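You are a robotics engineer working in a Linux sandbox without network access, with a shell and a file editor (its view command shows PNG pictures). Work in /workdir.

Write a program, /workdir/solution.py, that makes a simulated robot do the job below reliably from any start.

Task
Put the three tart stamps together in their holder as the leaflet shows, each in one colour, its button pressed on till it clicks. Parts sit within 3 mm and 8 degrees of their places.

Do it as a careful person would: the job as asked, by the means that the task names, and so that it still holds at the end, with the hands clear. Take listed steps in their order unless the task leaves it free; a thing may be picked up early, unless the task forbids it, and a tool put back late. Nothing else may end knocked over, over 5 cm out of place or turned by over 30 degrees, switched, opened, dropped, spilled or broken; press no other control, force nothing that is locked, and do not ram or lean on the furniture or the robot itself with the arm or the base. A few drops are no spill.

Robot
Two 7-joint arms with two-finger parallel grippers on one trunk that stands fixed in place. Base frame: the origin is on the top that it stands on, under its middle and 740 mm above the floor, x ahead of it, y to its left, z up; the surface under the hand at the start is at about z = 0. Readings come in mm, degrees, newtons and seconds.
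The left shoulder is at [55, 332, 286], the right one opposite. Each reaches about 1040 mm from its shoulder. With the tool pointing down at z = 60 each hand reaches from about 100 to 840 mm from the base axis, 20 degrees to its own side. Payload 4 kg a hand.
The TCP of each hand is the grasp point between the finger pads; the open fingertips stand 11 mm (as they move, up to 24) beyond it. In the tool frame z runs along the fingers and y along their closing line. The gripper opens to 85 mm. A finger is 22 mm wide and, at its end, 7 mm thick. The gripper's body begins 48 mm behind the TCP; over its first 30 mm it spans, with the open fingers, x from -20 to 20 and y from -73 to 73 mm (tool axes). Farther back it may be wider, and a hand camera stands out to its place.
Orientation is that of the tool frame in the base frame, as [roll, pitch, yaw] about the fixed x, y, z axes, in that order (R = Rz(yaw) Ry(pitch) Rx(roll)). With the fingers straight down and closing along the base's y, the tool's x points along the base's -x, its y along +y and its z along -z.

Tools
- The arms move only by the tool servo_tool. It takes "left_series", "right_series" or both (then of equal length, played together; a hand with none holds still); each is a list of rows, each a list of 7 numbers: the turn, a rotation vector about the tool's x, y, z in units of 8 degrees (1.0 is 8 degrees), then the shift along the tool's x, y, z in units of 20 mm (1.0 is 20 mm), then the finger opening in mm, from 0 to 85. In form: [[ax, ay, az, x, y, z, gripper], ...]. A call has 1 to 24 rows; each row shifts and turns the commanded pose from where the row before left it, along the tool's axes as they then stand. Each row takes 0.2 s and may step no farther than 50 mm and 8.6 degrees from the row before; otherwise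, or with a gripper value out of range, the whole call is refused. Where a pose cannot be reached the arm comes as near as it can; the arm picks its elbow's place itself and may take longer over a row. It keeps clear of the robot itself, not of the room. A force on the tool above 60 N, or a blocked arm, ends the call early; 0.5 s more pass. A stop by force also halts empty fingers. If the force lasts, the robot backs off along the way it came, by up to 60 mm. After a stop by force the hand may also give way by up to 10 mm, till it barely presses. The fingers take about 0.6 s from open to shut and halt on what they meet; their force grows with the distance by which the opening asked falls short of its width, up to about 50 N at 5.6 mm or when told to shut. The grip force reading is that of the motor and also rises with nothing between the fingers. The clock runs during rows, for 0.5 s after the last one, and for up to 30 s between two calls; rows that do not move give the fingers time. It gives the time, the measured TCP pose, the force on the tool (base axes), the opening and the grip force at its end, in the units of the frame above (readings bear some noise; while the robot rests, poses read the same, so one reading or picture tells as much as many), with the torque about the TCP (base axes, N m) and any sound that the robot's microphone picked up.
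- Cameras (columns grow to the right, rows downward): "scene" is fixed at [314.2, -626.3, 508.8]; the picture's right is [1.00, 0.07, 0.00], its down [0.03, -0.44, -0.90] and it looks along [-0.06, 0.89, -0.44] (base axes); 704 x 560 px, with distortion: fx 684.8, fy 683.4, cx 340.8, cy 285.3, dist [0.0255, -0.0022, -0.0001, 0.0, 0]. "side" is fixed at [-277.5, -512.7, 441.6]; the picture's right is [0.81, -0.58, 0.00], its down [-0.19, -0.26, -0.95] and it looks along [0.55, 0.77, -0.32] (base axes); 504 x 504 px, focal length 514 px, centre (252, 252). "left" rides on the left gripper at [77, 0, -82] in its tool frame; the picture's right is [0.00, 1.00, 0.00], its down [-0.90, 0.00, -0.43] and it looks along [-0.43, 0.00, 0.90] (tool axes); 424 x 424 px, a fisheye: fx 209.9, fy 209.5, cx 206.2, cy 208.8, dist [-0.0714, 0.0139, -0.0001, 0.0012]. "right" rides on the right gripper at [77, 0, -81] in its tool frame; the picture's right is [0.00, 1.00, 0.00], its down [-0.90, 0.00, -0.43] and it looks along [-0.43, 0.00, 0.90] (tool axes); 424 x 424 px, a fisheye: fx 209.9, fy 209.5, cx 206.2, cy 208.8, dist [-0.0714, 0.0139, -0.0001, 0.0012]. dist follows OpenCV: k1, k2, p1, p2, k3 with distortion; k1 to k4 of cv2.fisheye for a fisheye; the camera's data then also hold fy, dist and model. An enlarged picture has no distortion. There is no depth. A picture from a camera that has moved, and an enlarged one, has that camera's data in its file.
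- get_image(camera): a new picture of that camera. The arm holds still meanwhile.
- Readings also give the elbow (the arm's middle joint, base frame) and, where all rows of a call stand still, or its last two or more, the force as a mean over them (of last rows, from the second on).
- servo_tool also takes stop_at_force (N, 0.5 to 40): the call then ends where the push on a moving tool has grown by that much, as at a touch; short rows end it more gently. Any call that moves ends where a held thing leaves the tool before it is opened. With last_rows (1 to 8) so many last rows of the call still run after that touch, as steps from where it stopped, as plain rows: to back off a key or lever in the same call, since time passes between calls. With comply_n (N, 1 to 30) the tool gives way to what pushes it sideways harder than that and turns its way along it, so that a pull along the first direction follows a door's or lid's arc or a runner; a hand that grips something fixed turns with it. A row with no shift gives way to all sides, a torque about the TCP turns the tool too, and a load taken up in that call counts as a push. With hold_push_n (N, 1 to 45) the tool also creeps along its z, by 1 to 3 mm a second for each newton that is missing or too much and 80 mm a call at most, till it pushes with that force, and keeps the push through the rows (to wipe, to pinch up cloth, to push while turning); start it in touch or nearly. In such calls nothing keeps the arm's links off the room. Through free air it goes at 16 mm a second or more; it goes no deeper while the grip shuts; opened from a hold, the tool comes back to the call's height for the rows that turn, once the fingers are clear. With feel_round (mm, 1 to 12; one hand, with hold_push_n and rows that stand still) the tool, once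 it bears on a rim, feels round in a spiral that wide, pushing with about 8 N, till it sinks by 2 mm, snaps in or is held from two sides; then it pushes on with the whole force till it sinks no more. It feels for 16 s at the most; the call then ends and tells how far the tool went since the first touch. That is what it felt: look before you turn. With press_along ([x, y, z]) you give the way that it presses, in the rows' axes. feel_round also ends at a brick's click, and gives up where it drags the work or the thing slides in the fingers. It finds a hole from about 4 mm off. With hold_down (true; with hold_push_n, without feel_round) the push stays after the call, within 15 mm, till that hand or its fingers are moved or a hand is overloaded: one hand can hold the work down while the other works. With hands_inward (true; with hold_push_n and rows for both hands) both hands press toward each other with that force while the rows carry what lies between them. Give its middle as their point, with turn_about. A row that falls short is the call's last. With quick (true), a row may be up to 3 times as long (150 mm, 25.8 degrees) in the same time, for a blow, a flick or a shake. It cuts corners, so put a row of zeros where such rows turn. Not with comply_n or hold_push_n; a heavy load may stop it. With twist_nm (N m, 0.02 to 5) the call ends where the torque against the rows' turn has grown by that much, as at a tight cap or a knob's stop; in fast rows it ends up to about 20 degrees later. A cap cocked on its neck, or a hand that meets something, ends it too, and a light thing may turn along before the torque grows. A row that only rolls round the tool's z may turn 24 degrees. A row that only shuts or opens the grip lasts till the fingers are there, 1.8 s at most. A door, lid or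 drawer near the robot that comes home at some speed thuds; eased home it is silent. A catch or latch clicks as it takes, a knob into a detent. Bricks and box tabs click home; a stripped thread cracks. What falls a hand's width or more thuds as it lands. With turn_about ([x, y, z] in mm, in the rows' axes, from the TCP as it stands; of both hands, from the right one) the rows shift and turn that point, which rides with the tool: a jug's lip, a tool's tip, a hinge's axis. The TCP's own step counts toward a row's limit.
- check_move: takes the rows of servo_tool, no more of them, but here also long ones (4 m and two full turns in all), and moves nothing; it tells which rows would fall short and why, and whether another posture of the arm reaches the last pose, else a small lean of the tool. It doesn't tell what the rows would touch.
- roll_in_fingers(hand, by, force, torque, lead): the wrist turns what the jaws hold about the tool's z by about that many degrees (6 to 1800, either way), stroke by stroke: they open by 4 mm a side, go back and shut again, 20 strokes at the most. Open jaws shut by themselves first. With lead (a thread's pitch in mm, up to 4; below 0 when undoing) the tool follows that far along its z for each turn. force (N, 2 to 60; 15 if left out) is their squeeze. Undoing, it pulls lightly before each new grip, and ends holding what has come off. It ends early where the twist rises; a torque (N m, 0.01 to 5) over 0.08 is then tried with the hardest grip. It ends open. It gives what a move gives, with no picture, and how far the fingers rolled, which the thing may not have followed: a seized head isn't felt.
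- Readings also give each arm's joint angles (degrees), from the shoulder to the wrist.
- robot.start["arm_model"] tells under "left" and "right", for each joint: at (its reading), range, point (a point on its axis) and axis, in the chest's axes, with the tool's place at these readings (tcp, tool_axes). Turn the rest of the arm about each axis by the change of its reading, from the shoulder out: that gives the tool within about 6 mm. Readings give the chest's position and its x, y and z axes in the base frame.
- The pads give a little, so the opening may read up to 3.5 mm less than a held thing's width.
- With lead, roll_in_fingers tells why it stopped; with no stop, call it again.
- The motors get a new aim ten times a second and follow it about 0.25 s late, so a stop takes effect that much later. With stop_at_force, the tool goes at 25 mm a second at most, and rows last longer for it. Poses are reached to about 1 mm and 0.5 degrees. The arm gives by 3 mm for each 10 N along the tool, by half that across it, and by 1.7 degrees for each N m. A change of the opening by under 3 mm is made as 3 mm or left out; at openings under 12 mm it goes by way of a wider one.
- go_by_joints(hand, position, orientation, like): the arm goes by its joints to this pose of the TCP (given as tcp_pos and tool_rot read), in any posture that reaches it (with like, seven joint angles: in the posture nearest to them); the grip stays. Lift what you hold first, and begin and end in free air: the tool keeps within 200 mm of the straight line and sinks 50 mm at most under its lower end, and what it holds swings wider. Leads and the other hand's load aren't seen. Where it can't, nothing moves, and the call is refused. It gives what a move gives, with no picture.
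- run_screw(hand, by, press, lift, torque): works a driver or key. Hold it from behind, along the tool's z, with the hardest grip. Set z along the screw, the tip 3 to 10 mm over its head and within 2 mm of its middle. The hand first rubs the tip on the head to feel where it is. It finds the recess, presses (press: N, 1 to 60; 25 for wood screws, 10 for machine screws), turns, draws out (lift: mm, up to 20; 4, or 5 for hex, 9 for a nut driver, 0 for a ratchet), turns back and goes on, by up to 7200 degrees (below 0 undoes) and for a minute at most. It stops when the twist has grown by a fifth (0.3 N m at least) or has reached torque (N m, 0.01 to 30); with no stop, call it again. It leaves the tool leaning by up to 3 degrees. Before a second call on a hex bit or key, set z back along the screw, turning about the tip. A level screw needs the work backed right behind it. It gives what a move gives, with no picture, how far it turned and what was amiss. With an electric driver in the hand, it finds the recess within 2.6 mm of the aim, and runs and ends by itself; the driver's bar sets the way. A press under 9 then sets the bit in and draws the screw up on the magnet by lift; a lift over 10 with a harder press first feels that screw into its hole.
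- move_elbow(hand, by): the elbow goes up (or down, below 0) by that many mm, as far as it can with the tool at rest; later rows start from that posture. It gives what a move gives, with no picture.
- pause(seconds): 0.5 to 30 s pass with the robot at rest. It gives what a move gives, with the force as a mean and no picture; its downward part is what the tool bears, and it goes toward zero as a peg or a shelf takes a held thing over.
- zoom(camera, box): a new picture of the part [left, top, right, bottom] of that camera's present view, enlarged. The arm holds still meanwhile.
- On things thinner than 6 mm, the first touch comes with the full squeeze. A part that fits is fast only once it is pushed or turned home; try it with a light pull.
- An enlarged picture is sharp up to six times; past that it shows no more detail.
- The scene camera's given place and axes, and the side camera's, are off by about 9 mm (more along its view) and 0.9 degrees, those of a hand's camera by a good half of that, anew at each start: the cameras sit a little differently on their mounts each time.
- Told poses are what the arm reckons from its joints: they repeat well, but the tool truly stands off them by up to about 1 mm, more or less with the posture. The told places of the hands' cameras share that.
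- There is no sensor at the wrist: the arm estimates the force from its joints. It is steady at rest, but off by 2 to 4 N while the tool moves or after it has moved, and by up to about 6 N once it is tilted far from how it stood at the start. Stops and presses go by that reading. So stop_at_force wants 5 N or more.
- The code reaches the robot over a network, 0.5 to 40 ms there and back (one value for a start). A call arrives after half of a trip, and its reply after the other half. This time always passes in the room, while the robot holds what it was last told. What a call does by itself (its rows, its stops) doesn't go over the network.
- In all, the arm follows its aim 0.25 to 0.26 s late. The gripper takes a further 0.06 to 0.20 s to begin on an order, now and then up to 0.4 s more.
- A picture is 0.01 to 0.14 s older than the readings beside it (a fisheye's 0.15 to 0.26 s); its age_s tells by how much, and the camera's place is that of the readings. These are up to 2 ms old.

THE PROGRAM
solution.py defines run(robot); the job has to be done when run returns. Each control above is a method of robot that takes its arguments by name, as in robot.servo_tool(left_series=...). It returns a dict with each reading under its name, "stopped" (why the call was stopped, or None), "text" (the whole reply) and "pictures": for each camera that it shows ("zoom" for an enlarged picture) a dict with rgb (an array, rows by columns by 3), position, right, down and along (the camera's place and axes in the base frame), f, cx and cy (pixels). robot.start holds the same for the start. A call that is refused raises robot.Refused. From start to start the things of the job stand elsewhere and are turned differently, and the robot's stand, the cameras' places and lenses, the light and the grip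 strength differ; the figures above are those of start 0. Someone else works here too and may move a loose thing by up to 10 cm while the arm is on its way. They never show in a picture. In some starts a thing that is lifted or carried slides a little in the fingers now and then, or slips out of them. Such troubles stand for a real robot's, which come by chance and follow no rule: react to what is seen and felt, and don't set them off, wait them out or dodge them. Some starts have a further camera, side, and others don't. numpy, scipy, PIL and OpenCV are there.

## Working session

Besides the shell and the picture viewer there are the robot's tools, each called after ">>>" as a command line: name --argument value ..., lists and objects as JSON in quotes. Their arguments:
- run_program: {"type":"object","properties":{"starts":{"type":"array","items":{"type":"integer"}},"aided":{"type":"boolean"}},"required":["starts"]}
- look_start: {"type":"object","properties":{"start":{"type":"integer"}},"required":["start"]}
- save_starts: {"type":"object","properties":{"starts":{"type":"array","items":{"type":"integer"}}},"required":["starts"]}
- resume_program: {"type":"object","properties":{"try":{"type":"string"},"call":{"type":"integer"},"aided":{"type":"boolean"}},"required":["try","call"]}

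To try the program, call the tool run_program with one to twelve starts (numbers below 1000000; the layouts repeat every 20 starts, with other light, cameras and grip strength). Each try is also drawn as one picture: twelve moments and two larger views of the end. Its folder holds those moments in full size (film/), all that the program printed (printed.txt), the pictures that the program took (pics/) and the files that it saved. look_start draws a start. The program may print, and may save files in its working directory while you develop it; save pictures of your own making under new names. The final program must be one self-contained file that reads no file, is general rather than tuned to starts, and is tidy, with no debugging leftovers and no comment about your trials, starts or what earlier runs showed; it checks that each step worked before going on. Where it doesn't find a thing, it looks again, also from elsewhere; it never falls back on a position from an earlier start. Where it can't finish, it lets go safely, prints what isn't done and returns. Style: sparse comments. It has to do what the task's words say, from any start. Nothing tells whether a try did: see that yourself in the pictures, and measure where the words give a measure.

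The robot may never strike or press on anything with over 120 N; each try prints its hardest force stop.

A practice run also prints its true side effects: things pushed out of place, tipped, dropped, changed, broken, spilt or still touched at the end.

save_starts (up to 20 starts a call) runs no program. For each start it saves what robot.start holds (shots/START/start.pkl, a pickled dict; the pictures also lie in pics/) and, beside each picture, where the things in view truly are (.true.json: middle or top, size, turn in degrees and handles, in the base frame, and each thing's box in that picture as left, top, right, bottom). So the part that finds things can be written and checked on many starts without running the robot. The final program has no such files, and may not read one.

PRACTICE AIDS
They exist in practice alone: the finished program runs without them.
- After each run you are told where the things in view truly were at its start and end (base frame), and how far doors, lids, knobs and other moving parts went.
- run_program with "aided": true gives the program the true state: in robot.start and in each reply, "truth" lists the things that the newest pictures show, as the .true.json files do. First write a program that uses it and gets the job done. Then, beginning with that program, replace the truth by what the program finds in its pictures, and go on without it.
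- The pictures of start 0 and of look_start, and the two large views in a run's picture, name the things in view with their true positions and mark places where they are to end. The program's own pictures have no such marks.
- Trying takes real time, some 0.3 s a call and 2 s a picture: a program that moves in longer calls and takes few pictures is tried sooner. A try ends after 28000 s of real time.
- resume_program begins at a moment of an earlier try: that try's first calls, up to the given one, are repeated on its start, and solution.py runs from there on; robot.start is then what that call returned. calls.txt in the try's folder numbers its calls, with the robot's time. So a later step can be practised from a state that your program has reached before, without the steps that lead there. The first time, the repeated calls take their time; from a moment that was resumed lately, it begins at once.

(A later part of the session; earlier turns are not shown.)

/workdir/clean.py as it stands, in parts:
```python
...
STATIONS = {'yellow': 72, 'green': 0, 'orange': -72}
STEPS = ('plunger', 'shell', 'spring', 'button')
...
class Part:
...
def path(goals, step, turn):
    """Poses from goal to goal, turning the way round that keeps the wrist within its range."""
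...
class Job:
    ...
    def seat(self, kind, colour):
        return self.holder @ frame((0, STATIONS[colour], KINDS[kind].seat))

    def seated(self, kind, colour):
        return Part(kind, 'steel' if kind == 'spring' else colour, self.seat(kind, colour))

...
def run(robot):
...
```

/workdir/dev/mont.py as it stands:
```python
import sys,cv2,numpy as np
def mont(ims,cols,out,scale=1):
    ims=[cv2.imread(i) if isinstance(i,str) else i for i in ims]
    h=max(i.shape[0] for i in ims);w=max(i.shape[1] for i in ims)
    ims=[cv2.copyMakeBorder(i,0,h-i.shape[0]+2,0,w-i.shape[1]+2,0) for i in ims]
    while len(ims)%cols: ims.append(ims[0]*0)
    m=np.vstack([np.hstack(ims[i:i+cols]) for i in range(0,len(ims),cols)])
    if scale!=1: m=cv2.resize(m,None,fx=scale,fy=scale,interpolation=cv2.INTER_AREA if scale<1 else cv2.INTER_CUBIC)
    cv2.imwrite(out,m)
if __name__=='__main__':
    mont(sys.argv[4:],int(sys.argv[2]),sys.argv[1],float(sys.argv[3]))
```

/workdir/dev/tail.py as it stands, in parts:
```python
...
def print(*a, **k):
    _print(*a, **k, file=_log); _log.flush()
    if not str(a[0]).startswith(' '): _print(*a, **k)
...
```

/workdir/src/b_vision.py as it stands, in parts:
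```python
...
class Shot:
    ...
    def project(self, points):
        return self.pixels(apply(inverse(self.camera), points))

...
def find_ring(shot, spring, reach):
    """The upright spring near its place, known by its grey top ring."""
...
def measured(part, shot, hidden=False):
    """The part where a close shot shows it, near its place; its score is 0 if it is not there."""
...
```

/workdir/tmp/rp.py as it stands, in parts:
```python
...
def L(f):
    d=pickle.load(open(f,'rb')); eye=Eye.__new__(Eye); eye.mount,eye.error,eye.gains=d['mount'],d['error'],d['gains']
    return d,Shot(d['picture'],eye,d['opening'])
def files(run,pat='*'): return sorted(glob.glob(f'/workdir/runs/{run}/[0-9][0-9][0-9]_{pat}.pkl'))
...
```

View /workdir/runs/022_start61/film.png

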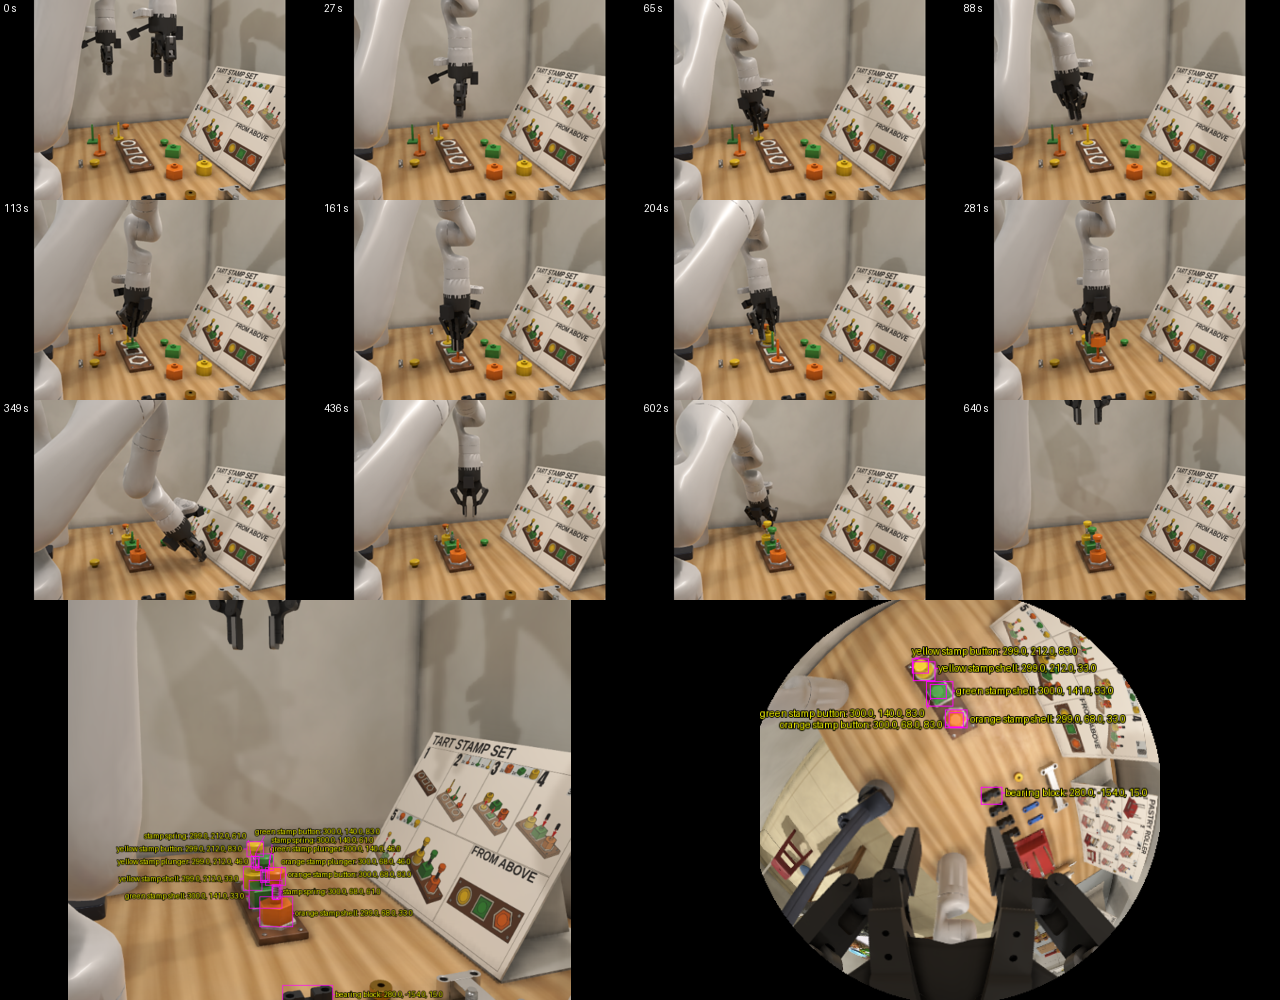

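>>> run_program --starts '[74,75,77,79,62,63,64,70,72,76]' --aided true

```text
start 74: the program ran to its end; ended at 595 s after 475 calls; force stops 0; side effects: none; picture: runs/023_start74/film.png
truly, at the start (base frame, mm): yellow stamp plunger middle [352.0, 373.0, 34.0], turned -79.0 degrees; yellow stamp shell middle [210.0, 253.0, 17.0], turned -90.0 degrees; stamp spring middle [376.0, 103.0, 11.0], turned 146.0 degrees; green stamp plunger middle [137.0, 218.0, 34.0], turned -140.0 degrees; green stamp shell middle [390.0, 41.0, 17.0], turned 75.0 degrees; stamp spring middle [226.0, 122.0, 11.0], turned 35.0 degrees; orange stamp plunger middle [148.0, 143.0, 34.0], turned -156.0 degrees; orange stamp shell middle [457.0, 175.0, 17.0], turned -107.0 degrees; stamp spring middle [462.0, 5.0, 11.0], turned -108.0 degrees; yellow stamp button middle [426.0, 238.0, 10.0], turned -69.0 degrees; green stamp button middle [326.0, -56.0, 10.0], turned 4.0 degrees; orange stamp button middle [283.0, 439.0, 10.0], turned 59.0 degrees; brass thumb nut middle [370.0, -147.0, 9.0], turned -90.0 degrees; tart stamp leaflet middle [619.0, 158.0, 133.0], turned -89.0 degrees; bearing block middle [280.0, -154.0, 15.0], turned -90.0 degrees; brass thumb nut middle [370.0, -205.0, 9.0], turned -90.0 degrees
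truly, at the end (base frame, mm): yellow stamp plunger middle [300.0, 212.0, 46.0], turned -63.0 degrees; yellow stamp shell middle [300.0, 213.0, 33.0], turned -89.0 degrees; stamp spring middle [300.0, 140.0, 61.0], turned 148.0 degrees; green stamp plunger middle [300.0, 139.0, 46.0], turned 180.0 degrees; green stamp shell middle [300.0, 140.0, 33.0], turned 180.0 degrees; stamp spring middle [300.0, 213.0, 61.0], turned 115.0 degrees; orange stamp plunger middle [301.0, 68.0, 46.0], turned -150.0 degrees; orange stamp shell middle [301.0, 68.0, 33.0], turned -150.0 degrees; stamp spring middle [301.0, 68.0, 61.0], turned -8.0 degrees; yellow stamp button middle [300.0, 212.0, 83.0], turned -69.0 degrees; green stamp button middle [300.0, 139.0, 83.0], turned 2.0 degrees; orange stamp button middle [301.0, 68.0, 83.0], turned 80.0 degrees; bearing block middle [280.0, -154.0, 15.0], turned -90.0 degrees
All three stamps are put together.
real s 542 calls 475 shots 97

start 75: the program ran to its end; ended at 765 s after 905 calls; force stops 0; side effects: none; picture: runs/023_start75/film.png
truly, at the start (base frame, mm): yellow stamp plunger middle [84.0, 243.0, 34.0], turned -7.0 degrees; yellow stamp shell middle [279.0, -32.0, 17.0], turned 95.0 degrees; stamp spring middle [129.0, 218.0, 11.0], turned -92.0 degrees; green stamp plunger middle [265.0, 399.0, 34.0], turned 58.0 degrees; green stamp shell middle [310.0, 189.0, 17.0], turned 133.0 degrees; stamp spring middle [184.0, 435.0, 11.0], turned -5.0 degrees; orange stamp plunger middle [280.0, 316.0, 34.0], turned 67.0 degrees; orange stamp shell middle [63.0, 145.0, 17.0], turned 126.0 degrees; stamp spring middle [350.0, 384.0, 11.0], turned 13.0 degrees; yellow stamp button middle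 [314.0, 460.0, 10.0], turned 164.0 degrees; green stamp button middle [-7.0, 246.0, 10.0], turned -148.0 degrees; orange stamp button middle [366.0, -9.0, 10.0], turned 6.0 degrees; tart stamp leaflet middle [519.0, 181.0, 133.0], turned -88.0 degrees; brass thumb nut middle [270.0, -97.0, 9.0], turned -90.0 degrees; brass thumb nut middle [270.0, -155.0, 9.0], turned -90.0 degrees; roller bridge middle [360.0, -185.0, 12.0], turned -90.0 degrees
truly, at the end (base frame, mm): yellow stamp plunger middle [200.0, 263.0, 46.0], turned 14.0 degrees; yellow stamp shell middle [200.0, 263.0, 33.0], turned 95.0 degrees; stamp spring middle [200.0, 263.0, 61.0], turned -72.0 degrees; green stamp plunger middle [200.0, 190.0, 46.0], turned 90.0 degrees; green stamp shell middle [199.0, 191.0, 33.0], turned 90.0 degrees; stamp spring middle [200.0, 119.0, 61.0], turned 36.0 degrees; orange stamp plunger middle [201.0, 118.0, 46.0], turned 90.0 degrees; orange stamp shell middle [200.0, 119.0, 33.0], turned 149.0 degrees; stamp spring middle [199.0, 191.0, 61.0], turned 93.0 degrees; yellow stamp button middle [200.0, 263.0, 83.0], turned -156.0 degrees; green stamp button middle [200.0, 190.0, 83.0], turned -147.0 degrees; orange stamp button middle [200.0, 118.0, 83.0], turned 126.0 degrees; brass thumb nut middle [270.0, -97.0, 9.0], turned -90.0 degrees; bearing block middle [180.0, -104.0, 15.0], turned -90.0 degrees; brass thumb nut middle [270.0, -155.0, 9.0], turned -90.0 degrees; tart stamp leaflet middle [519.0, 181.0, 133.0], turned -88.0 degrees
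Trouble: there is no free way for the hand
Trouble: the steel spring is not where it was
All three stamps are put together.
real s 716 calls 905 shots 161

start 77: the program ran to its end; ended at 687 s after 556 calls; force stops 0; side effects: none; picture: runs/023_start77/film.png
truly, at the start (base frame, mm): yellow stamp plunger middle [409.0, 115.0, 34.0], turned -64.0 degrees; yellow stamp shell middle [340.0, 168.0, 17.0], turned 91.0 degrees; stamp spring middle [328.0, -123.0, 11.0], turned -14.0 degrees; green stamp plunger middle [313.0, 48.0, 34.0], turned -90.0 degrees; green stamp shell middle [411.0, 25.0, 17.0], turned 86.0 degrees; stamp spring middle [152.0, 93.0, 11.0], turned -43.0 degrees; orange stamp plunger middle [369.0, -40.0, 34.0], turned -75.0 degrees; orange stamp shell middle [220.0, -131.0, 17.0], turned -171.0 degrees; stamp spring middle [426.0, 226.0, 11.0], turned -145.0 degrees; yellow stamp button middle [299.0, -63.0, 10.0], turned -169.0 degrees; green stamp button middle [111.0, 86.0, 10.0], turned -78.0 degrees; orange stamp button middle [167.0, 145.0, 10.0], turned -95.0 degrees; brass thumb nut middle [320.0, -197.0, 9.0], turned -90.0 degrees; roller bridge middle [410.0, -285.0, 12.0], turned -90.0 degrees; tart stamp leaflet middle [570.0, 142.0, 133.0], turned -92.0 degrees; brass thumb nut middle [320.0, -255.0, 9.0], turned -90.0 degrees
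truly, at the end (base frame, mm): yellow stamp plunger middle [251.0, 162.0, 46.0], turned -68.0 degrees; yellow stamp shell middle [251.0, 162.0, 33.0], turned 91.0 degrees; stamp spring middle [251.0, 18.0, 61.0], turned 7.0 degrees; green stamp plunger middle [250.0, 90.0, 46.0], turned -90.0 degrees; green stamp shell middle [250.0, 90.0, 33.0], turned 180.0 degrees; stamp spring middle [251.0, 162.0, 61.0], turned -44.0 degrees; orange stamp plunger middle [251.0, 18.0, 46.0], turned -90.0 degrees; orange stamp shell middle [251.0, 18.0, 33.0], turned -150.0 degrees; stamp spring middle [250.0, 90.0, 61.0], turned -45.0 degrees; yellow stamp button middle [251.0, 162.0, 83.0], turned -169.0 degrees; green stamp button middle [250.0, 90.0, 83.0], turned -79.0 degrees; orange stamp button middle [251.0, 18.0, 83.0], turned -96.0 degrees
Trouble: the part slipped from the fingers
All three stamps are put together.
real s 638 calls 556 shots 106

start 79: the program ran to its end; ended at 587 s after 483 calls; force stops 0; side effects: none; picture: runs/023_start79/film.png
truly, at the start (base frame, mm): yellow stamp plunger middle [583.0, 323.0, 34.0], turned 45.0 degrees; yellow stamp shell middle [309.0, -96.0, 17.0], turned 3.0 degrees; stamp spring middle [172.0, 97.0, 11.0], turned 149.0 degrees; green stamp plunger middle [177.0, 206.0, 34.0], turned -12.0 degrees; green stamp shell middle [427.0, 117.0, 17.0], turned -134.0 degrees; stamp spring middle [372.0, -77.0, 11.0], turned 177.0 degrees; orange stamp plunger middle [458.0, 283.0, 34.0], turned -128.0 degrees; orange stamp shell middle [372.0, 314.0, 17.0], turned -151.0 degrees; stamp spring middle [369.0, 215.0, 11.0], turned -41.0 degrees; yellow stamp button middle [91.0, 69.0, 10.0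], turned 21.0 degrees; green stamp button middle [362.0, 119.0, 10.0], turned -179.0 degrees; orange stamp button middle [148.0, 142.0, 10.0], turned -11.0 degrees; tart stamp leaflet middle [603.0, 6.0, 133.0], turned -91.0 degrees; brass thumb nut middle [370.0, -147.0, 9.0], turned -90.0 degrees; bearing block middle [280.0, -154.0, 15.0], turned -90.0 degrees; brass thumb nut middle [370.0, -205.0, 9.0], turned -90.0 degrees
truly, at the end (base frame, mm): yellow stamp plunger middle [299.0, 213.0, 46.0], turned 45.0 degrees; yellow stamp shell middle [300.0, 213.0, 33.0], turned 4.0 degrees; stamp spring middle [301.0, 141.0, 61.0], turned 50.0 degrees; green stamp plunger middle [301.0, 140.0, 46.0], turned 0.0 degrees; green stamp shell middle [301.0, 141.0, 33.0], turned -91.0 degrees; stamp spring middle [299.0, 68.0, 61.0], turned 157.0 degrees; orange stamp plunger middle [300.0, 68.0, 46.0], turned -150.0 degrees; orange stamp shell middle [300.0, 68.0, 33.0], turned -150.0 degrees; stamp spring middle [299.0, 212.0, 61.0], turned -21.0 degrees; yellow stamp button middle [299.0, 213.0, 83.0], turned -19.0 degrees; green stamp button middle [301.0, 140.0, 83.0], turned -179.0 degrees; orange stamp button middle [300.0, 68.0, 83.0], turned -11.0 degrees; bearing block middle [280.0, -154.0, 15.0], turned -90.0 degrees
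All three stamps are put together.
real s 534 calls 483 shots 98

start 62: the program ran to its end; ended at 649 s after 565 calls; force stops 0; side effects: none; picture: runs/023_start62/film.png
truly, at the start (base frame, mm): yellow stamp plunger middle [283.0, 379.0, 34.0], turned 110.0 degrees; yellow stamp shell middle [503.0, -67.0, 17.0], turned -140.0 degrees; stamp spring middle [365.0, 204.0, 11.0], turned -129.0 degrees; green stamp plunger middle [352.0, 337.0, 34.0], turned -165.0 degrees; green stamp shell middle [345.0, -40.0, 17.0], turned 120.0 degrees; stamp spring middle [443.0, 201.0, 11.0], turned 151.0 degrees; orange stamp plunger middle [180.0, 143.0, 34.0], turned 7.0 degrees; orange stamp shell middle [129.0, 64.0, 17.0], turned -55.0 degrees; stamp spring middle [270.0, -22.0, 11.0], turned -175.0 degrees; yellow stamp button middle [390.0, 150.0, 10.0], turned -33.0 degrees; green stamp button middle [450.0, 251.0, 10.0], turned 117.0 degrees; orange stamp button middle [206.0, 39.0, 10.0], turned -63.0 degrees; brass thumb nut middle [370.0, -147.0, 9.0], turned -90.0 degrees; bearing block middle [280.0, -154.0, 15.0], turned -90.0 degrees; brass thumb nut middle [370.0, -205.0, 9.0], turned -90.0 degrees; bearing block middle [280.0, -206.0, 15.0], turned -90.0 degrees
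truly, at the end (base frame, mm): yellow stamp plunger middle [301.0, 212.0, 46.0], turned 112.0 degrees; yellow stamp shell middle [301.0, 213.0, 33.0], turned -139.0 degrees; stamp spring middle [300.0, 213.0, 61.0], turned -48.0 degrees; green stamp plunger middle [300.0, 139.0, 46.0], turned 180.0 degrees; green stamp shell middle [301.0, 139.0, 33.0], turned 90.0 degrees; stamp spring middle [301.0, 139.0, 61.0], turned 131.0 degrees; orange stamp plunger middle [300.0, 68.0, 46.0], turned 30.0 degrees; orange stamp shell middle [301.0, 68.0, 33.0], turned -30.0 degrees; stamp spring middle [301.0, 68.0, 61.0], turned -173.0 degrees; yellow stamp button middle [301.0, 212.0, 83.0], turned -30.0 degrees; green stamp button middle [300.0, 139.0, 83.0], turned 117.0 degrees; orange stamp button middle [300.0, 68.0, 83.0], turned -63.0 degrees; bearing block middle [280.0, -154.0, 15.0], turned -90.0 degrees
All three stamps are put together.
real s 591 calls 565 shots 99

start 63: the program ran to its end; ended at 612 s after 492 calls; force stops 0; side effects: none; picture: runs/023_start63/film.png
truly, at the start (base frame, mm): yellow stamp plunger middle [155.0, 231.0, 34.0], turned -123.0 degrees; yellow stamp shell middle [197.0, 95.0, 17.0], turned -36.0 degrees; stamp spring middle [345.0, 64.0, 11.0], turned -21.0 degrees; green stamp plunger middle [396.0, 150.0, 34.0], turned 143.0 degrees; green stamp shell middle [409.0, 61.0, 17.0], turned 65.0 degrees; stamp spring middle [383.0, 230.0, 11.0], turned -19.0 degrees; orange stamp plunger middle [379.0, 361.0, 34.0], turned 117.0 degrees; orange stamp shell middle [173.0, -113.0, 17.0], turned 60.0 degrees; stamp spring middle [212.0, 28.0, 11.0], turned -157.0 degrees; yellow stamp button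 middle [453.0, -109.0, 10.0], turned -109.0 degrees; green stamp button middle [235.0, 232.0, 10.0], turned 130.0 degrees; orange stamp button middle [434.0, -23.0, 10.0], turned -63.0 degrees; brass thumb nut middle [370.0, -197.0, 9.0], turned -90.0 degrees; tart stamp leaflet middle [619.0, 90.0, 133.0], turned -90.0 degrees; bearing block middle [280.0, -204.0, 15.0], turned -90.0 degrees; brass thumb nut middle [370.0, -255.0, 9.0], turned -90.0 degrees
truly, at the end (base frame, mm): yellow stamp plunger middle [301.0, 162.0, 46.0], turned -123.0 degrees; yellow stamp shell middle [301.0, 162.0, 33.0], turned -36.0 degrees; stamp spring middle [301.0, 162.0, 61.0], turned -22.0 degrees; green stamp plunger middle [301.0, 89.0, 46.0], turned 180.0 degrees; green stamp shell middle [301.0, 90.0, 33.0], turned 180.0 degrees; stamp spring middle [301.0, 18.0, 61.0], turned -21.0 degrees; orange stamp plunger middle [300.0, 18.0, 46.0], turned 150.0 degrees; orange stamp shell middle [301.0, 18.0, 33.0], turned 89.0 degrees; stamp spring middle [300.0, 90.0, 61.0], turned -111.0 degrees; yellow stamp button middle [301.0, 162.0, 83.0], turned -67.0 degrees; green stamp button middle [301.0, 89.0, 83.0], turned 129.0 degrees; orange stamp button middle [300.0, 18.0, 83.0], turned -62.0 degrees
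All three stamps are put together.
real s 559 calls 492 shots 97

start 64: the program ran to its end; ended at 633 s after 516 calls; force stops 0; side effects: none; picture: runs/023_start64/film.png
truly, at the start (base frame, mm): yellow stamp plunger middle [393.0, 351.0, 34.0], turned -115.0 degrees; yellow stamp shell middle [288.0, 16.0, 17.0], turned -21.0 degrees; stamp spring middle [249.0, 370.0, 11.0], turned 13.0 degrees; green stamp plunger middle [184.0, 371.0, 34.0], turned 163.0 degrees; green stamp shell middle [193.0, 115.0, 17.0], turned -179.0 degrees; stamp spring middle [242.0, 215.0, 11.0], turned -118.0 degrees; orange stamp plunger middle [141.0, 194.0, 34.0], turned 136.0 degrees; orange stamp shell middle [464.0, 61.0, 17.0], turned -90.0 degrees; stamp spring middle [371.0, 270.0, 11.0], turned 2.0 degrees; yellow stamp button middle [350.0, -36.0, 10.0], turned 151.0 degrees; green stamp button middle [412.0, 260.0, 10.0], turned -77.0 degrees; orange stamp button middle [475.0, -20.0, 10.0], turned -36.0 degrees; brass thumb nut middle [370.0, -97.0, 9.0], turned -90.0 degrees; bearing block middle [280.0, -104.0, 15.0], turned -90.0 degrees; brass thumb nut middle [370.0, -155.0, 9.0], turned -90.0 degrees; bearing block middle [280.0, -156.0, 15.0], turned -90.0 degrees
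truly, at the end (base frame, mm): yellow stamp plunger middle [301.0, 262.0, 46.0], turned -113.0 degrees; yellow stamp shell middle [301.0, 262.0, 33.0], turned -22.0 degrees; stamp spring middle [301.0, 118.0, 61.0], turned -27.0 degrees; green stamp plunger middle [300.0, 189.0, 46.0], turned 180.0 degrees; green stamp shell middle [300.0, 190.0, 33.0], turned 180.0 degrees; stamp spring middle [301.0, 262.0, 61.0], turned -78.0 degrees; orange stamp plunger middle [301.0, 118.0, 46.0], turned 150.0 degrees; orange stamp shell middle [301.0, 118.0, 33.0], turned -150.0 degrees; stamp spring middle [300.0, 190.0, 61.0], turned 2.0 degrees; yellow stamp button middle [301.0, 262.0, 83.0], turned 150.0 degrees; green stamp button middle [300.0, 189.0, 83.0], turned -78.0 degrees; orange stamp button middle [301.0, 118.0, 83.0], turned -15.0 degrees; bearing block middle [280.0, -104.0, 15.0], turned -90.0 degrees; brass thumb nut middle [370.0, -97.0, 9.0], turned -90.0 degrees; bearing block middle [280.0, -156.0, 15.0], turned -90.0 degrees
All three stamps are put together.
real s 576 calls 516 shots 99

start 70: the program ran to its end; ended at 603 s after 482 calls; force stops 0; side effects: none; picture: runs/023_start70/film.png
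truly, at the start (base frame, mm): yellow stamp plunger middle [401.0, 276.0, 34.0], turned 62.0 degrees; yellow stamp shell middle [368.0, -126.0, 17.0], turned 98.0 degrees; stamp spring middle [345.0, 310.0, 11.0], turned -150.0 degrees; green stamp plunger middle [397.0, 358.0, 34.0], turned -2.0 degrees; green stamp shell middle [398.0, -13.0, 17.0], turned 20.0 degrees; stamp spring middle [349.0, 117.0, 11.0], turned 48.0 degrees; orange stamp plunger middle [269.0, 261.0, 34.0], turned -104.0 degrees; orange stamp shell middle [149.0, 104.0, 17.0], turned 109.0 degrees; stamp spring middle [303.0, -119.0, 11.0], turned 64.0 degrees; yellow stamp button middle [168.0, 221.0, 10.0], turned 160.0 degrees; green stamp button middle [345.0, 250.0, 10.0], turned -176.0 degrees; orange stamp button middle [86.0, -3.0, 10.0], turned -72.0 degrees; tart stamp leaflet middle [569.0, 90.0, 133.0], turned -90.0 degrees; brass thumb nut middle [320.0, -197.0, 9.0], turned -90.0 degrees; bearing block middle [230.0, -204.0, 15.0], turned -90.0 degrees; brass thumb nut middle [320.0, -255.0, 9.0], turned -90.0 degrees
truly, at the end (base frame, mm): yellow stamp plunger middle [251.0, 162.0, 46.0], turned 44.0 degrees; yellow stamp shell middle [251.0, 163.0, 33.0], turned 103.0 degrees; stamp spring middle [249.0, 18.0, 61.0], turned -110.0 degrees; green stamp plunger middle [250.0, 90.0, 46.0], turned 90.0 degrees; green stamp shell middle [250.0, 90.0, 33.0], turned 0.0 degrees; stamp spring middle [251.0, 163.0, 61.0], turned 69.0 degrees; orange stamp plunger middle [250.0, 18.0, 46.0], turned -90.0 degrees; orange stamp shell middle [249.0, 18.0, 33.0], turned 150.0 degrees; stamp spring middle [250.0, 90.0, 61.0], turned 65.0 degrees; yellow stamp button middle [251.0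, 162.0, 83.0], turned 161.0 degrees; green stamp button middle [250.0, 90.0, 83.0], turned -175.0 degrees; orange stamp button middle [250.0, 18.0, 83.0], turned -13.0 degrees
All three stamps are put together.
real s 549 calls 482 shots 97

start 72: the program ran to its end; ended at 681 s after 561 calls; force stops 0; side effects: none; picture: runs/023_start72/film.png
truly, at the start (base frame, mm): yellow stamp plunger middle [271.0, 348.0, 34.0], turned -87.0 degrees; yellow stamp shell middle [175.0, 168.0, 17.0], turned 96.0 degrees; stamp spring middle [93.0, 55.0, 11.0], turned 59.0 degrees; green stamp plunger middle [451.0, 269.0, 34.0], turned -103.0 degrees; green stamp shell middle [193.0, -175.0, 17.0], turned 86.0 degrees; stamp spring middle [144.0, -1.0, 11.0], turned 44.0 degrees; orange stamp plunger middle [361.0, 253.0, 34.0], turned 77.0 degrees; orange stamp shell middle [391.0, -46.0, 17.0], turned -130.0 degrees; stamp spring middle [458.0, 80.0, 11.0], turned 86.0 degrees; yellow stamp button middle [381.0, 171.0, 10.0], turned 57.0 degrees; green stamp button middle [203.0, 251.0, 10.0], turned 157.0 degrees; orange stamp button middle [212.0, 52.0, 10.0], turned 91.0 degrees; tart stamp leaflet middle [597.0, 61.0, 133.0], turned -89.0 degrees; brass thumb nut middle [370.0, -197.0, 9.0], turned -90.0 degrees; bearing block middle [280.0, -204.0, 15.0], turned -90.0 degrees; brass thumb nut middle [370.0, -255.0, 9.0], turned -90.0 degrees
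truly, at the end (base frame, mm): yellow stamp plunger middle [301.0, 162.0, 46.0], turned -89.0 degrees; yellow stamp shell middle [301.0, 162.0, 33.0], turned 95.0 degrees; stamp spring middle [301.0, 17.0, 61.0], turned 59.0 degrees; green stamp plunger middle [188.0, 148.0, 34.0], turned -7.0 degrees; green stamp shell middle [187.0, 148.0, 17.0], turned 83.0 degrees; stamp spring middle [188.0, 148.0, 45.0], turned 43.0 degrees; orange stamp plunger middle [300.0, 18.0, 46.0], turned 90.0 degrees; orange stamp shell middle [301.0, 18.0, 33.0], turned -150.0 degrees; stamp spring middle [301.0, 162.0, 61.0], turned 106.0 degrees; yellow stamp button middle [301.0, 162.0, 83.0], turned 56.0 degrees; green stamp button middle [188.0, 148.0, 71.0], turned 151.0 degrees; orange stamp button middle [212.0, 52.0, 10.0], turned 91.0 degrees
Trouble: the green button is not on its seat
Not done: button of the green stamp, button of the orange stamp
real s 630 calls 561 shots 126

start 76: the program ran to its end; ended at 605 s after 499 calls; force stops 0; side effects: none; picture: runs/023_start76/film.png
truly, at the start (base frame, mm): yellow stamp plunger middle [103.0, 96.0, 34.0], turned 156.0 degrees; yellow stamp shell middle [345.0, -86.0, 17.0], turned 158.0 degrees; stamp spring middle [347.0, 202.0, 11.0], turned 38.0 degrees; green stamp plunger middle [262.0, 301.0, 34.0], turned 48.0 degrees; green stamp shell middle [374.0, 51.0, 17.0], turned -13.0 degrees; stamp spring middle [345.0, 148.0, 11.0], turned -135.0 degrees; orange stamp plunger middle [381.0, 312.0, 34.0], turned -116.0 degrees; orange stamp shell middle [94.0, -40.0, 17.0], turned -61.0 degrees; stamp spring middle [177.0, 6.0, 11.0], turned 108.0 degrees; yellow stamp button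 middle [174.0, -102.0, 10.0], turned 120.0 degrees; green stamp button middle [162.0, 231.0, 10.0], turned 7.0 degrees; orange stamp button middle [245.0, -129.0, 10.0], turned -167.0 degrees; tart stamp leaflet middle [567.0, 24.0, 133.0], turned -89.0 degrees; brass thumb nut middle [320.0, -197.0, 9.0], turned -90.0 degrees; bearing block middle [230.0, -204.0, 15.0], turned -90.0 degrees
truly, at the end (base frame, mm): yellow stamp plunger middle [251.0, 162.0, 46.0], turned 156.0 degrees; yellow stamp shell middle [251.0, 162.0, 33.0], turned 157.0 degrees; stamp spring middle [251.0, 18.0, 61.0], turned 41.0 degrees; green stamp plunger middle [250.0, 89.0, 46.0], turned 90.0 degrees; green stamp shell middle [250.0, 89.0, 33.0], turned 0.0 degrees; stamp spring middle [251.0, 89.0, 61.0], turned -135.0 degrees; orange stamp plunger middle [250.0, 18.0, 46.0], turned -90.0 degrees; orange stamp shell middle [251.0, 18.0, 33.0], turned 30.0 degrees; stamp spring middle [251.0, 162.0, 61.0], turned 89.0 degrees; yellow stamp button middle [251.0, 162.0, 83.0], turned 120.0 degrees; green stamp button middle [250.0, 89.0, 83.0], turned 4.0 degrees; orange stamp button middle [250.0, 18.0, 83.0], turned -167.0 degrees; tart stamp leaflet middle [567.0, 24.0, 133.0], turned -89.0 degrees
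Trouble: the yellow plunger is not where it was
All three stamps are put together.
real s 554 calls 499 shots 104
```

```bash
cd /workdir && python3 dev/sum.py '023*' | cut -c1-330; grep -n "green button" -A40 runs/023_start72/log.txt | head -70 | cut -c1-220
```

```text
# 023_start62
   ybu c391 s75 seat h45>47 l10>10 z 28 | study [-0.53 0.27 -0.86] 0.35 | t7.3 | t7.9 | t1.5 | snap 27.2 N
   obu c499 s91 seat h0>-0 l0>0 z 28 | t7.1 | t7.9 | t6.9 | t7.1 | t8.1 | t1.3 | snap 25.1 N | All three stamps are put together.
   ok ypl:t0.2 gpl:t-0.2 opl:t-0.5 ysh:t0.3 gsh:t0.1 osh:t-0.2 ssp:t22.4,t22.6,t-0.1 ssp:t-1.9 ssp:t0.0 gbu:t6.0,t7.3,t0.9,35.4N
# 023_start63
   check: right hand would fall short: row 1 (row 1: the arm would meet the robot's body; short by 7.0 mm and 1.0 degrees; another posture of the arm rea
   gbu c402 s82 seat h105>106 l0>0 z 28 | hold [-0.01 0.03 3.04] 3.13 0.63 0.61 | t6.6 | t7.2 | t1.3 | snap 20.3 N
   obu c450 s90 seat h90>91 l10>10 z 28 | t1.4 | snap 29.9 N | All three stamps are put together.
   ok ypl:t0.1 gpl:t-0.1 opl:t2.4 ysh:t-0.1 gsh:t0.1 osh:t-0.1 ssp:t22.3,t-0.3 ssp:t-1.0 ssp:t22.4,t22.6,t0.0 ybu:t1.0,23.5N
# 023_start64
   ssp c239 s57 seat h0>40 l10>10 z 29 | t23.4 | t23.7 | t23.1 | t23.7 | t23.3 | t1.1
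   gbu c418 s83 seat h30>29 l10>10 z 28 | study [-0.39 -0.03 -0.05] 0.36 | t7.2 | t8.0 | t1.1 | snap 29.8 N
   obu c470 s91 seat h-15>6 l30>30 z 29 | t7.2 | t8.3 | t1.3 | snap 22.1 N | All three stamps are put together.
   ok ypl:t-0.1 gpl:t-0.1 opl:t-0.1 ysh:t0.1 gsh:t1.2 osh:t0.2 ssp:t0.0 ssp:t-1.0 ybu:t7.0,t8.3,t1.1,22.N
# 023_start70
   osh c216 s50 seat h50>90 l0>0 z 29 | ** in hand off by [-0.2 -1. 4.4] tilt 0 call 234 tcp [249. 17. 104.] w 43.2 | hold [ 0.01 -0.05 4.74] 4.85 0.68 0.65 | t0.2
   gbu c397 s83 seat h15>15 l10>10 z 28 | study [ 0.39 -0.31 -0.32] 0.34 | t1.3 | snap 28.6 N
   obu c439 s90 seat h0>59 l-30>-30 z 29 | t1.4 | snap 33.5 N | All three stamps are put together.
   ok ypl:t0.1 gpl:t0.0 opl:t0.1 ysh:t1.1 gsh:t-0.0 ssp:t-0.1 ssp:t-0.0 ssp:t-0.1 ybu:t6.1,t1.4,31.N
# 023_start72
   !! parts found 13
   gbu c400 s82 seat h15>16 l10>10 z 28 | t1.3 | snap 29.5 N | placed [0.07 0.19] 0 0.31 | Trouble: the green button is not on its seat | examine [300.6 89.1 82.3] 0 -171 0.96 4
   gbu c469 s95 RIGHT h60>60 l0>-0 z 100 | truth green plunger [301, 90, 74] 0 0 call 484 | truth green shell [301, 90, 42] 90 0 call 484 | truth spring [301, 90, 70] 45 0 call 484 | truth green plunger [191, 149, 34] -8 1 call 485 | truth green shell [191, 149, 17] 82 0 call 485 | truth spring [190, 149, 45] 37 0 call 485 | ** 
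   ok ypl:t-0.0 gpl:t-0.0 opl:t-0.1 ysh:t-0.1 gsh:t-0.3 osh:t0.0 ssp:t0.2 ssp:t-0.1 ssp:t22.5,t22.6,t0.1 ybu:t0.7,33.6N
# 023_start74
   gpl c74 s22 seat h60>19 l0>0 z 57 | hold [ 0.88 -0.18 -1.09] 1.44 0.62 0.61 | t1.0
   ybu c344 s75 seat h90>90 l10>10 z 28 | study [-0.71 -0.12 -1.23] 0.34 | t1.9 | snap 33.7 N
   obu c435 s90 seat h90>110 l30>30 z 29 | take [282.1 437.53] 0.8 0.34 | study [-1.03 0.06 0.17] 0.33 | hold [-0.19 0.01 0.73] 1.41 0.61 0.62 | t2.0 | snap 30.9 N | All three stamps are put together.
   ok ypl:t0.0 opl:t0.3 ysh:t-0.2 gsh:t0.1 osh:t0.3 ssp:t-0.0 ssp:t0.4 ssp:t0.2 gbu:t6.0,t6.6,t1.0,27.3N
# 023_start75
   !! parts found 11
   check: right hand would fall short: row 7, 8 (row 7: the arm would meet the robot's body; short by 11.0 mm and 0.0 degrees; no clear posture reaches t
   check: right hand would fall short: row 1, 2, 3 (row 1: the arm would meet the robot's body; short by 11.0 mm and 2.0 degrees; no clear posture reache
   check: right hand would fall short: row 2, 3 (row 2: the arm would meet the robot's body; short by 15.0 mm and 0.0 degrees; no clear posture reaches t
   check: right hand would fall short: row 2, 3 (row 2: the arm would meet the robot's body; short by 10.0 mm and 0.0 degrees; no clear posture reaches t
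   check: right hand would fall short: row 2, 3 (row 2: the arm would meet the robot's body; short by 28.0 mm and 0.0 degrees; no clear posture reaches t
   gsh c180 s43 seat h134>90 l0>0 z 29 | t0.2 | X75 | examine [200.3 65.6 24.6] 25 -150 0.03 4 | X24 | examine [200.1 75.1 17. ] 0 65 -0.16 3 | X134 | Trouble: there is no free way for the hand | examine [198.4 74.6 17. ] 0 114 -0.12 2 | examine [215.3 274.8 22.2] 95 73 -0.83 4
   ssp c705 s124 seat h120>120 l30>30 z 30 | truth spring [256, 462, 11] -5 0 call 713 | take [192.39 445.05] -0.3 0.00 | Trouble: the steel spring is not where it was | examine [255.7 462.8 10.2] 0 -106 0.93 4
   ybu c775 s138 seat h75>115 l30>30 z 29 | hold [-0.95 -0.13 0.64] 1.5 0.59 0.56 | t0.6 | snap 28.5 N
   gbu c815 s145 seat h120>121 l40>40 z 28 | t7.3 | hold [-1.18 -0.05 0.68] 1.77 0.57 0.53 | t0.2 | snap 34.2 N
   obu c860 s153 seat h0>120 l30>30 z 29 | t6.2 | t1.3 | snap 25.4 N | All three stamps are put together.
   ok ypl:t-0.1 gpl:t2.2 opl:t0.1 ysh:t0.2 osh:t28.6,t0.2 ssp:t22.6,t0.1 ssp:t0.2 ssp:t21.8,t21.9,t-0.5
# 023_start76
   ypl c42 s15 seat h15>15 l0>0 z 57 | truth yellow plunger [60, 165, 34] 155 0 call 49 | take [105.26 97.86] -0.2 0.00 | Trouble: the yellow plunger is not where it was | examine [ 59.8 164.7 34.5] 0 143 0.96 4
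   osh c246 s58 seat h-1>90 l-20>-20 z 28 | hold [ 1.5 -0.05 0.22] 2.07 0.74 0.73 | t0.0
   obu c460 s97 seat h30>30 l-10>-10 z 28 | t1.2 | snap 27.7 N | All three stamps are put together.
   ok ypl:t0.1 gpl:t-0.1 opl:t1.0 ysh:t0.0 gsh:t0.1 ssp:t22.3,t22.5,t-0.0 ssp:t-1.1 ssp:t-0.0 ybu:t1.2,17.N gbu:t1.5,13.4N
# 023_start77
   gsh c177 s43 seat h-3>90 l30>30 z 28 | sight [-0.53 0.44] 0.5 0.0 | t0.0
   osh c212 s50 seat h70>90 l-10>-10 z 29 | !! call 229 274.2 ['stopped in row 4 (right hand): the held thing left the tool; the commanded pose is now the measured one'] | truth orange shell [223, -124, 17] -169 0 call 229 | Trouble: the part slipped from the fingers | examine [ 223.6 -124.1 17. ] 0 3 0.89 4
   ssp c372 s78 seat h105>125 l-10>-10 z 29 | t29.6 | t29.5 | t29.4 | t21.5 | t21.8 | t-1.1
   gbu c467 s91 seat h90>90 l0>0 z 28 | study [ 0.24 -0.09 0.52] 0.37 | t6.5 | t7.4 | t1.5 | snap 29.4 N
   obu c516 s99 seat h15>14 l10>10 z 28 | t1.3 | snap 17. N | All three stamps are put together.
   ok ypl:t0.0 gpl:t0.1 opl:t-1.2 ysh:t-0.3 osh:t0.5 ssp:t22.4,t22.6,t-0.1 ssp:t22.3,t22.7,t22.7,t-0.1 ybu:t1.3,27.6N
# 023_start79
   obu c444 s91 seat h120>120 l10>10 z 28 | t1.4 | snap 23.4 N | All three stamps are put together.
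   ok ypl:t1.0 gpl:t-0.0 opl:t-0.0 ysh:t0.1 gsh:t0.1 osh:t-0.4 ssp:t0.1 ssp:t0.3 ssp:t23.6,t1.1 ybu:t6.3,t7.3,t1.0,17.3N gbu:t6.9,t7.9,t1.3,20.3N
2:  stock [('steel spring', [471.0, 283.0], 0.75), ('steel spring', [95.0, 55.0], 0.87), ('steel spring', [459.0, 80.0], 0.92), ('steel spring', [145.0, -2.0], 0.93), ('yellow plunger', [271.0, 348.0], 0.95), ('yellow bu
3-  !! parts found 13
4-    contorted [103, 42, 70, 91, -40, 76, -48]
5-    swing True [61, 13, 2, 71, 0, 96, 2] call 39
6-  == yellow plunger call 42 shot 15 at [271.11 348.25  34.5 ] seat heading 105 -> 106 lean 20 -> 20 z 56
7-    sight [-0.25  0.46] -0.0 1.0
8-    confirm [270.31 348.18  34.5 ] 1.0 0.55
9-    take [270.31 348.58] 1.2 0.57
10-    settle [ 0.18 -0.22 -0.05] call 55
11-    study [-0.31 -0.08  0.03] 0.47
12-    hold [-0.19 -0.01  0.24] 0.32 0.52 0.64
13-    sight [-0.12  0.19] -0.0 1.0
14-    settle [ 0.22 -0.12 -0.19] call 66
15-    touch True -0.0 [0. 0.] [-0.17  0.31] [-0.8 -1.9  5.3]
16-    placed [0.41 0.18] 0.1 0.56
17-  == green plunger call 75 shot 22 at [451.12 269.89  34.5 ] seat heading 15 -> 118 lean 20 -> 20 z 56
18-    sight [0.11 0.4 ] 0.1 1.0
19-    confirm [450.33 269.67  34.5 ] 76.9 0.61
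20-    take [450.62 269.58] 77.0 0.53
21-    settle [ 0.19 -0.28 -0.24] call 90
22-    study [-0.39 -0.   -0.19] 0.48
23-    hold [ 0.76 -0.27 -0.71] 0.85 0.51 0.61
24-    sight [-0.82  0.35] -0.2 1.0
25-    settle [-0.4  -1.04  0.29] call 102
26-    touch True -0.01 [0. 0.] [-0.4  -0.04] [ 1.5 -1.6  5.7]
27-    placed [-0.57  0.26] 0.0 0.48
28-  == orange plunger call 111 shot 29 at [361.42 253.61  34.5 ] seat heading 0 -> 14 lean 10 -> 10 z 57
29-    sight [-0.19  0.43] 0.1 1.0
30-    confirm [361.26 252.87  34.5 ] 47.2 0.55
31-    take [361.44 252.71] 47.3 0.55
32-    settle [0.39 0.17 0.01] call 126
33-    study [-0.77  0.29 -0.05] 0.47
34-    hold [-0.1   0.13  0.1 ] 0.19 0.55 0.61
35-    sight [-0.15  0.12] 0.0 1.0
36-    settle [ 0.28 -0.07  0.4 ] call 137
37-    touch True -0.1 [0. 0.] [-0.35  0.14] [ 1.8 -0.7  6.4]
38-    placed [-0.01  0.46] 0.1 0.53
39-  == yellow shell call 146 shot 36 at [175.71 167.63  17.  ] seat heading 30 -> 29 lean 0 -> 0 z 29
40-    placed [0.5  0.59] 0.5 0.53
41-    sight [0.5  0.59] 1.8 0.53
42-    confirm [174.94 168.21  17.  ] 1.2 0.63
--
131:  == green button call 400 shot 82 at [202.62 251.14  10.25] seat heading 15 -> 16 lean 10 -> 10 z 28
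132-    placed [0.73 0.64] 0 0.85
133-    sight [ 0.5  -0.11] 0.0 0.64
134-    confirm [202.87 251.4   10.25] -0.6 0.62
135-    take [203.07 251.51] -0.5 0.41
136-    settle [ 0.67 -0.33 -0.28] call 415
137-    study [-0.44 -0.31 -0.22] 0.38
138-    hold [-0.19 -0.01  0.17] 0.23 0.65 0.6
139-    sight [-0.01 -0.05] 0.0 0.61
140-    settle [ 0.3  -0.16 -0.1 ] call 423
141-    touch True 1.3 [0. 0.] [-0.    0.34] [ 1.5 -0.2  0.7]
142-      press [0.2 0.4 1.2] [ 0.7 -0.6  5.6] False
143-      press [0.1 0.6 1. ] [ 0.8 -0.9 10.9] False
144-      press [0.2 1.  0.9] [-0.1 -1.4 16.8] False
145-      press [0.2 0.9 0.8] [ 0.2 -0.6 19.9] False
146-      press [0.1 1.3 0.5] [-0.4 -1.8 25.4] False
147-      !! call 430 531.8 ['heard: snap']
148-      press [-0.1  0.9 -0.4] [-1.1 -0.5 29.5] True
149-    placed [0.07 0.19] 0 0.31
150:Trouble: the green button is not on its seat
151-    placed [ 0.47 -0.22] 0 0.39
152-    settle [ 0.02 -0.22 -0.6 ] call 448
153-    examine [300.6  89.1  82.3] 0 -171 0.96 4
154:  == green button call 469 shot 95 at [300.58  89.11  82.28] RIGHT heading 60 -> 60 lean 0 -> -0 z 100
155-    confirm [300.24  89.42  82.28] 175.6 0.51
156-    take [300.45  89.78] 175.2 0.44
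157-    settle [-0.42 -0.22  0.35] call 481
158-      truth green stamp plunger [301.0, 90.0, 74.0] 0.0 0 call 484 tcp [300.  90. 128.]
```

```bash
cd /workdir && ls runs | tr '\n' ' ' && cat > dev/scores.py <<'E'
import glob,re,collections,sys,numpy as np
S=collections.defaultdict(list)
for D in [d for p in sys.argv[1:] for d in sorted(glob.glob('/workdir/runs/'+p))]:
    cur=None;seen=set()
    for l in open(D+'/log.txt'):
        t=l.strip()
        if t.startswith('=='):
            m=re.match(r'== (\w+) (\w+)',t); cur=m[1][0]+m[2][:2]; touched=False; n=0
        elif t.startswith('touch'): touched=True
        elif cur and t.startswith(('confirm','take','study','placed','sight')):
            k=t.split()[0]
            if k=='placed': k+='' if touched else '-below'
            if k=='sight': n+=1; k+=str(n)
            S[k,cur[1:],cur[0]].append(float(t.split()[-1]))
for k in sorted({k[:2] for k in S}):
    print('%-13s %s'%k,' | '.join('%s n%d %s med %.2f'%(c,len(v),' '.join('%.2f'%x for x in sorted(v)[:3]),np.median(v)) for c in 'ygos' for v in [S.get((*k,c))] if v))
E
python3 dev/scores.py '022*' '023*'
```

```text
002_start0 003_start0 004_start0 005_start0 006_start0 007_start0 008_start0 009_start20 009_start33 010_start22 010_start24 010_start27 010_start29 010_start30 010_start35 010_start36 010_start37 010_start38 010_start39 011_start41 012_start41 012_start42 012_start43 013_start43 013_start44 014_start40 014_start50 014_start56 015_start47 015_start52 015_start58 016_start40 016_start58 017_start47 017_start58 018_start45 019_start45 020_start46 021_start48 022_start61 022_start69 022_start71 022_start73 023_start62 023_start63 023_start64 023_start70 023_start72 023_start74 023_start75 023_start76 023_start77 023_start79 confirm       bu y n14 0.61 0.62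 0.65 med 0.80 | g n15 0.51 0.61 0.61 med 0.67 | o n13 0.60 0.60 0.64 med 0.76
confirm       pl y n15 0.55 0.56 0.58 med 0.61 | g n14 0.51 0.51 0.55 med 0.60 | o n14 0.52 0.55 0.56 med 0.57
confirm       sh y n14 0.63 0.69 0.69 med 0.70 | g n14 0.61 0.64 0.65 med 0.68 | o n16 0.58 0.62 0.63 med 0.71
confirm       sp s n44 0.64 0.67 0.69 med 0.78
placed        bu y n14 0.44 0.49 0.55 med 0.61 | g n15 0.31 0.39 0.44 med 0.50 | o n13 0.45 0.52 0.55 med 0.62
placed        pl y n14 0.56 0.57 0.58 med 0.62 | g n14 0.43 0.43 0.44 med 0.50 | o n14 0.53 0.56 0.58 med 0.59
placed        sh y n14 0.62 0.66 0.69 med 0.70 | g n14 0.58 0.62 0.63 med 0.68 | o n14 0.66 0.67 0.67 med 0.73
placed        sp s n42 0.71 0.72 0.74 med 0.80
placed-below  bu y n14 0.70 0.77 0.79 med 0.81 | g n14 0.74 0.74 0.75 med 0.78 | o n13 0.75 0.77 0.78 med 0.82
placed-below  sh y n14 0.52 0.53 0.54 med 0.60 | g n14 0.46 0.48 0.49 med 0.58 | o n16 0.52 0.54 0.55 med 0.61
placed-below  sp s n44 0.52 0.56 0.60 med 0.75
sight1        bu y n14 0.59 0.64 0.70 med 0.77 | g n14 0.55 0.60 0.64 med 0.71 | o n13 0.67 0.71 0.74 med 0.76
sight1        pl y n15 0.82 0.93 0.97 med 1.00 | g n14 0.99 1.00 1.00 med 1.00 | o n14 0.97 1.00 1.00 med 1.00
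sight1        sh y n14 0.52 0.53 0.54 med 0.60 | g n14 0.46 0.48 0.49 med 0.58 | o n16 0.52 0.54 0.55 med 0.61
sight1        sp s n44 0.52 0.56 0.60 med 0.75
sight2        bu y n14 0.58 0.60 0.67 med 0.73 | g n14 0.61 0.62 0.63 med 0.66 | o n13 0.65 0.73 0.73 med 0.79
sight2        pl y n14 0.79 0.80 0.87 med 1.00 | g n14 0.99 1.00 1.00 med 1.00 | o n14 0.76 0.78 0.86 med 1.00
sight2        sh y n14 0.49 0.52 0.53 med 0.59 | g n14 0.00 0.49 0.50 med 0.57 | o n14 0.54 0.56 0.56 med 0.60
sight2        sp s n42 0.61 0.61 0.62 med 0.71
study         bu y n14 0.34 0.35 0.38 med 0.41 | g n14 0.28 0.34 0.34 med 0.40 | o n13 0.33 0.38 0.38 med 0.42
study         pl y n14 0.47 0.51 0.55 med 0.57 | g n14 0.47 0.48 0.48 med 0.55 | o n14 0.47 0.49 0.52 med 0.58
study         sh y n14 0.40 0.54 0.58 med 0.65 | g n14 0.42 0.48 0.57 med 0.65 | o n15 0.52 0.54 0.55 med 0.65
study         sp s n43 0.47 0.48 0.48 med 0.57
take          bu y n14 0.46 0.47 0.48 med 0.53 | g n15 0.41 0.41 0.44 med 0.47 | o n13 0.34 0.41 0.50 med 0.55
take          pl y n15 0.00 0.56 0.56 med 0.60 | g n14 0.51 0.53 0.54 med 0.60 | o n14 0.55 0.56 0.57 med 0.60
take          sh y n14 0.61 0.63 0.63 med 0.67 | g n14 0.60 0.60 0.61 med 0.69 | o n16 0.00 0.58 0.61 med 0.67
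take          sp s n44 0.00 0.41 0.45 med 0.55
```

```bash
cd /workdir/tmp && cat > t2.py <<'E'
exec(open('rp.py').read().split("if __name__")[0])
import collections
from multiprocessing import Pool
runs=[os.path.basename(d) for p in ('016*','017*','022*','023*') for d in sorted(glob.glob('/workdir/runs/'+p))]
def one(run):
    out=[]
    for f in files(run):
        name=os.path.basename(f)
        if not ('accept' in name or 'fit_part' in name): continue
        d,s=L(f)
        if d['held']: continue
        job=Job.__new__(Job); job.holder=d['holder']; job.stamps={c:[Part(*p) for p in v] for c,v in d['stamps'].items()}
        colour=min(STATIONS,key=lambda c:np.linalg.norm(s.project(job.seat('spring',c)[:3,3])-s.size/2))
        n=len(job.stamps[colour])
        if n>3: continue
        kind=STEPS[n]; part=job.seated(kind,colour)
        if part.sides and n==1: pass
        seen=measured(part,s)
        ring_=find_ring(s,job.seated('spring',colour),3).score if n>=2 else 0
        out.append((kind,colour[0],'accept' in name,seen.score,ring_,run[4:]+':'+name[:3]))
    return out
R=[x for o in Pool(2).map(one,runs) for x in o]
pickle.dump(R,open('r2.pk','wb'))
for kind in STEPS:
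    for pos in (True,False):
        v=sorted((r for r in R if r[0]==kind and r[2]==pos),key=lambda r:r[3]*(1 if pos else -1))
        print(kind,pos,len(v),' '.join('%s%.2f(%s)'%(r[1],r[3],r[5][5:]) for r in v[:6]))
        if kind=='button':
            v=sorted(v,key=lambda r:r[4]*(-1 if pos else 1)); print('    ring',' '.join('%s%.2f'%(r[1],r[4]) for r in v[:8]))
E
time python3 t2.py
```

```text
plunger True 54 g0.41(79:028) g0.43(70:028) g0.43(58:024) g0.45(75:028) g0.46(40:024) g0.47(73:028)
plunger False 49 y0.00(47:013) g0.00(47:020) o0.00(47:027) y0.00(58:013) g0.00(58:020) o0.00(58:027)
shell True 54 g0.58(77:049) y0.62(71:042) g0.62(75:049) g0.63(76:057) g0.63(72:049) g0.65(64:049)
shell False 50 g0.24(70:043) g0.22(72:043) o0.21(77:059) o0.21(77:050) o0.20(71:050) o0.20(74:050)
spring True 54 g0.70(40:061) y0.71(63:062) o0.72(72:074) g0.74(73:068) y0.75(40:054) y0.76(58:061)
spring False 50 y0.00(47:055) g0.00(47:063) o0.00(47:070) y0.00(58:055) g0.00(58:062) o0.00(58:070)
button True 54 g0.31(72:088) g0.39(72:089) y0.43(72:081) g0.44(64:090) g0.45(58:079) o0.45(62:098)
    ring o0.05 g0.04 y0.03 o0.03 g0.02 y0.02 o0.01 y0.01
button False 47 g0.23(64:083) g0.23(58:084) y0.23(64:075) g0.22(79:083) o0.22(77:099) y0.22(62:075)
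    ring y0.77 o0.87 o0.87 y0.88 g0.90 y0.92 o0.93 g0.93
real	0m23.063s
user	0m40.986s
sys	0m1.171s
```

```bash
cd /workdir/tmp && python3 rp.py 023_start72 82 90 4 .7
```

```text
(no output)
```

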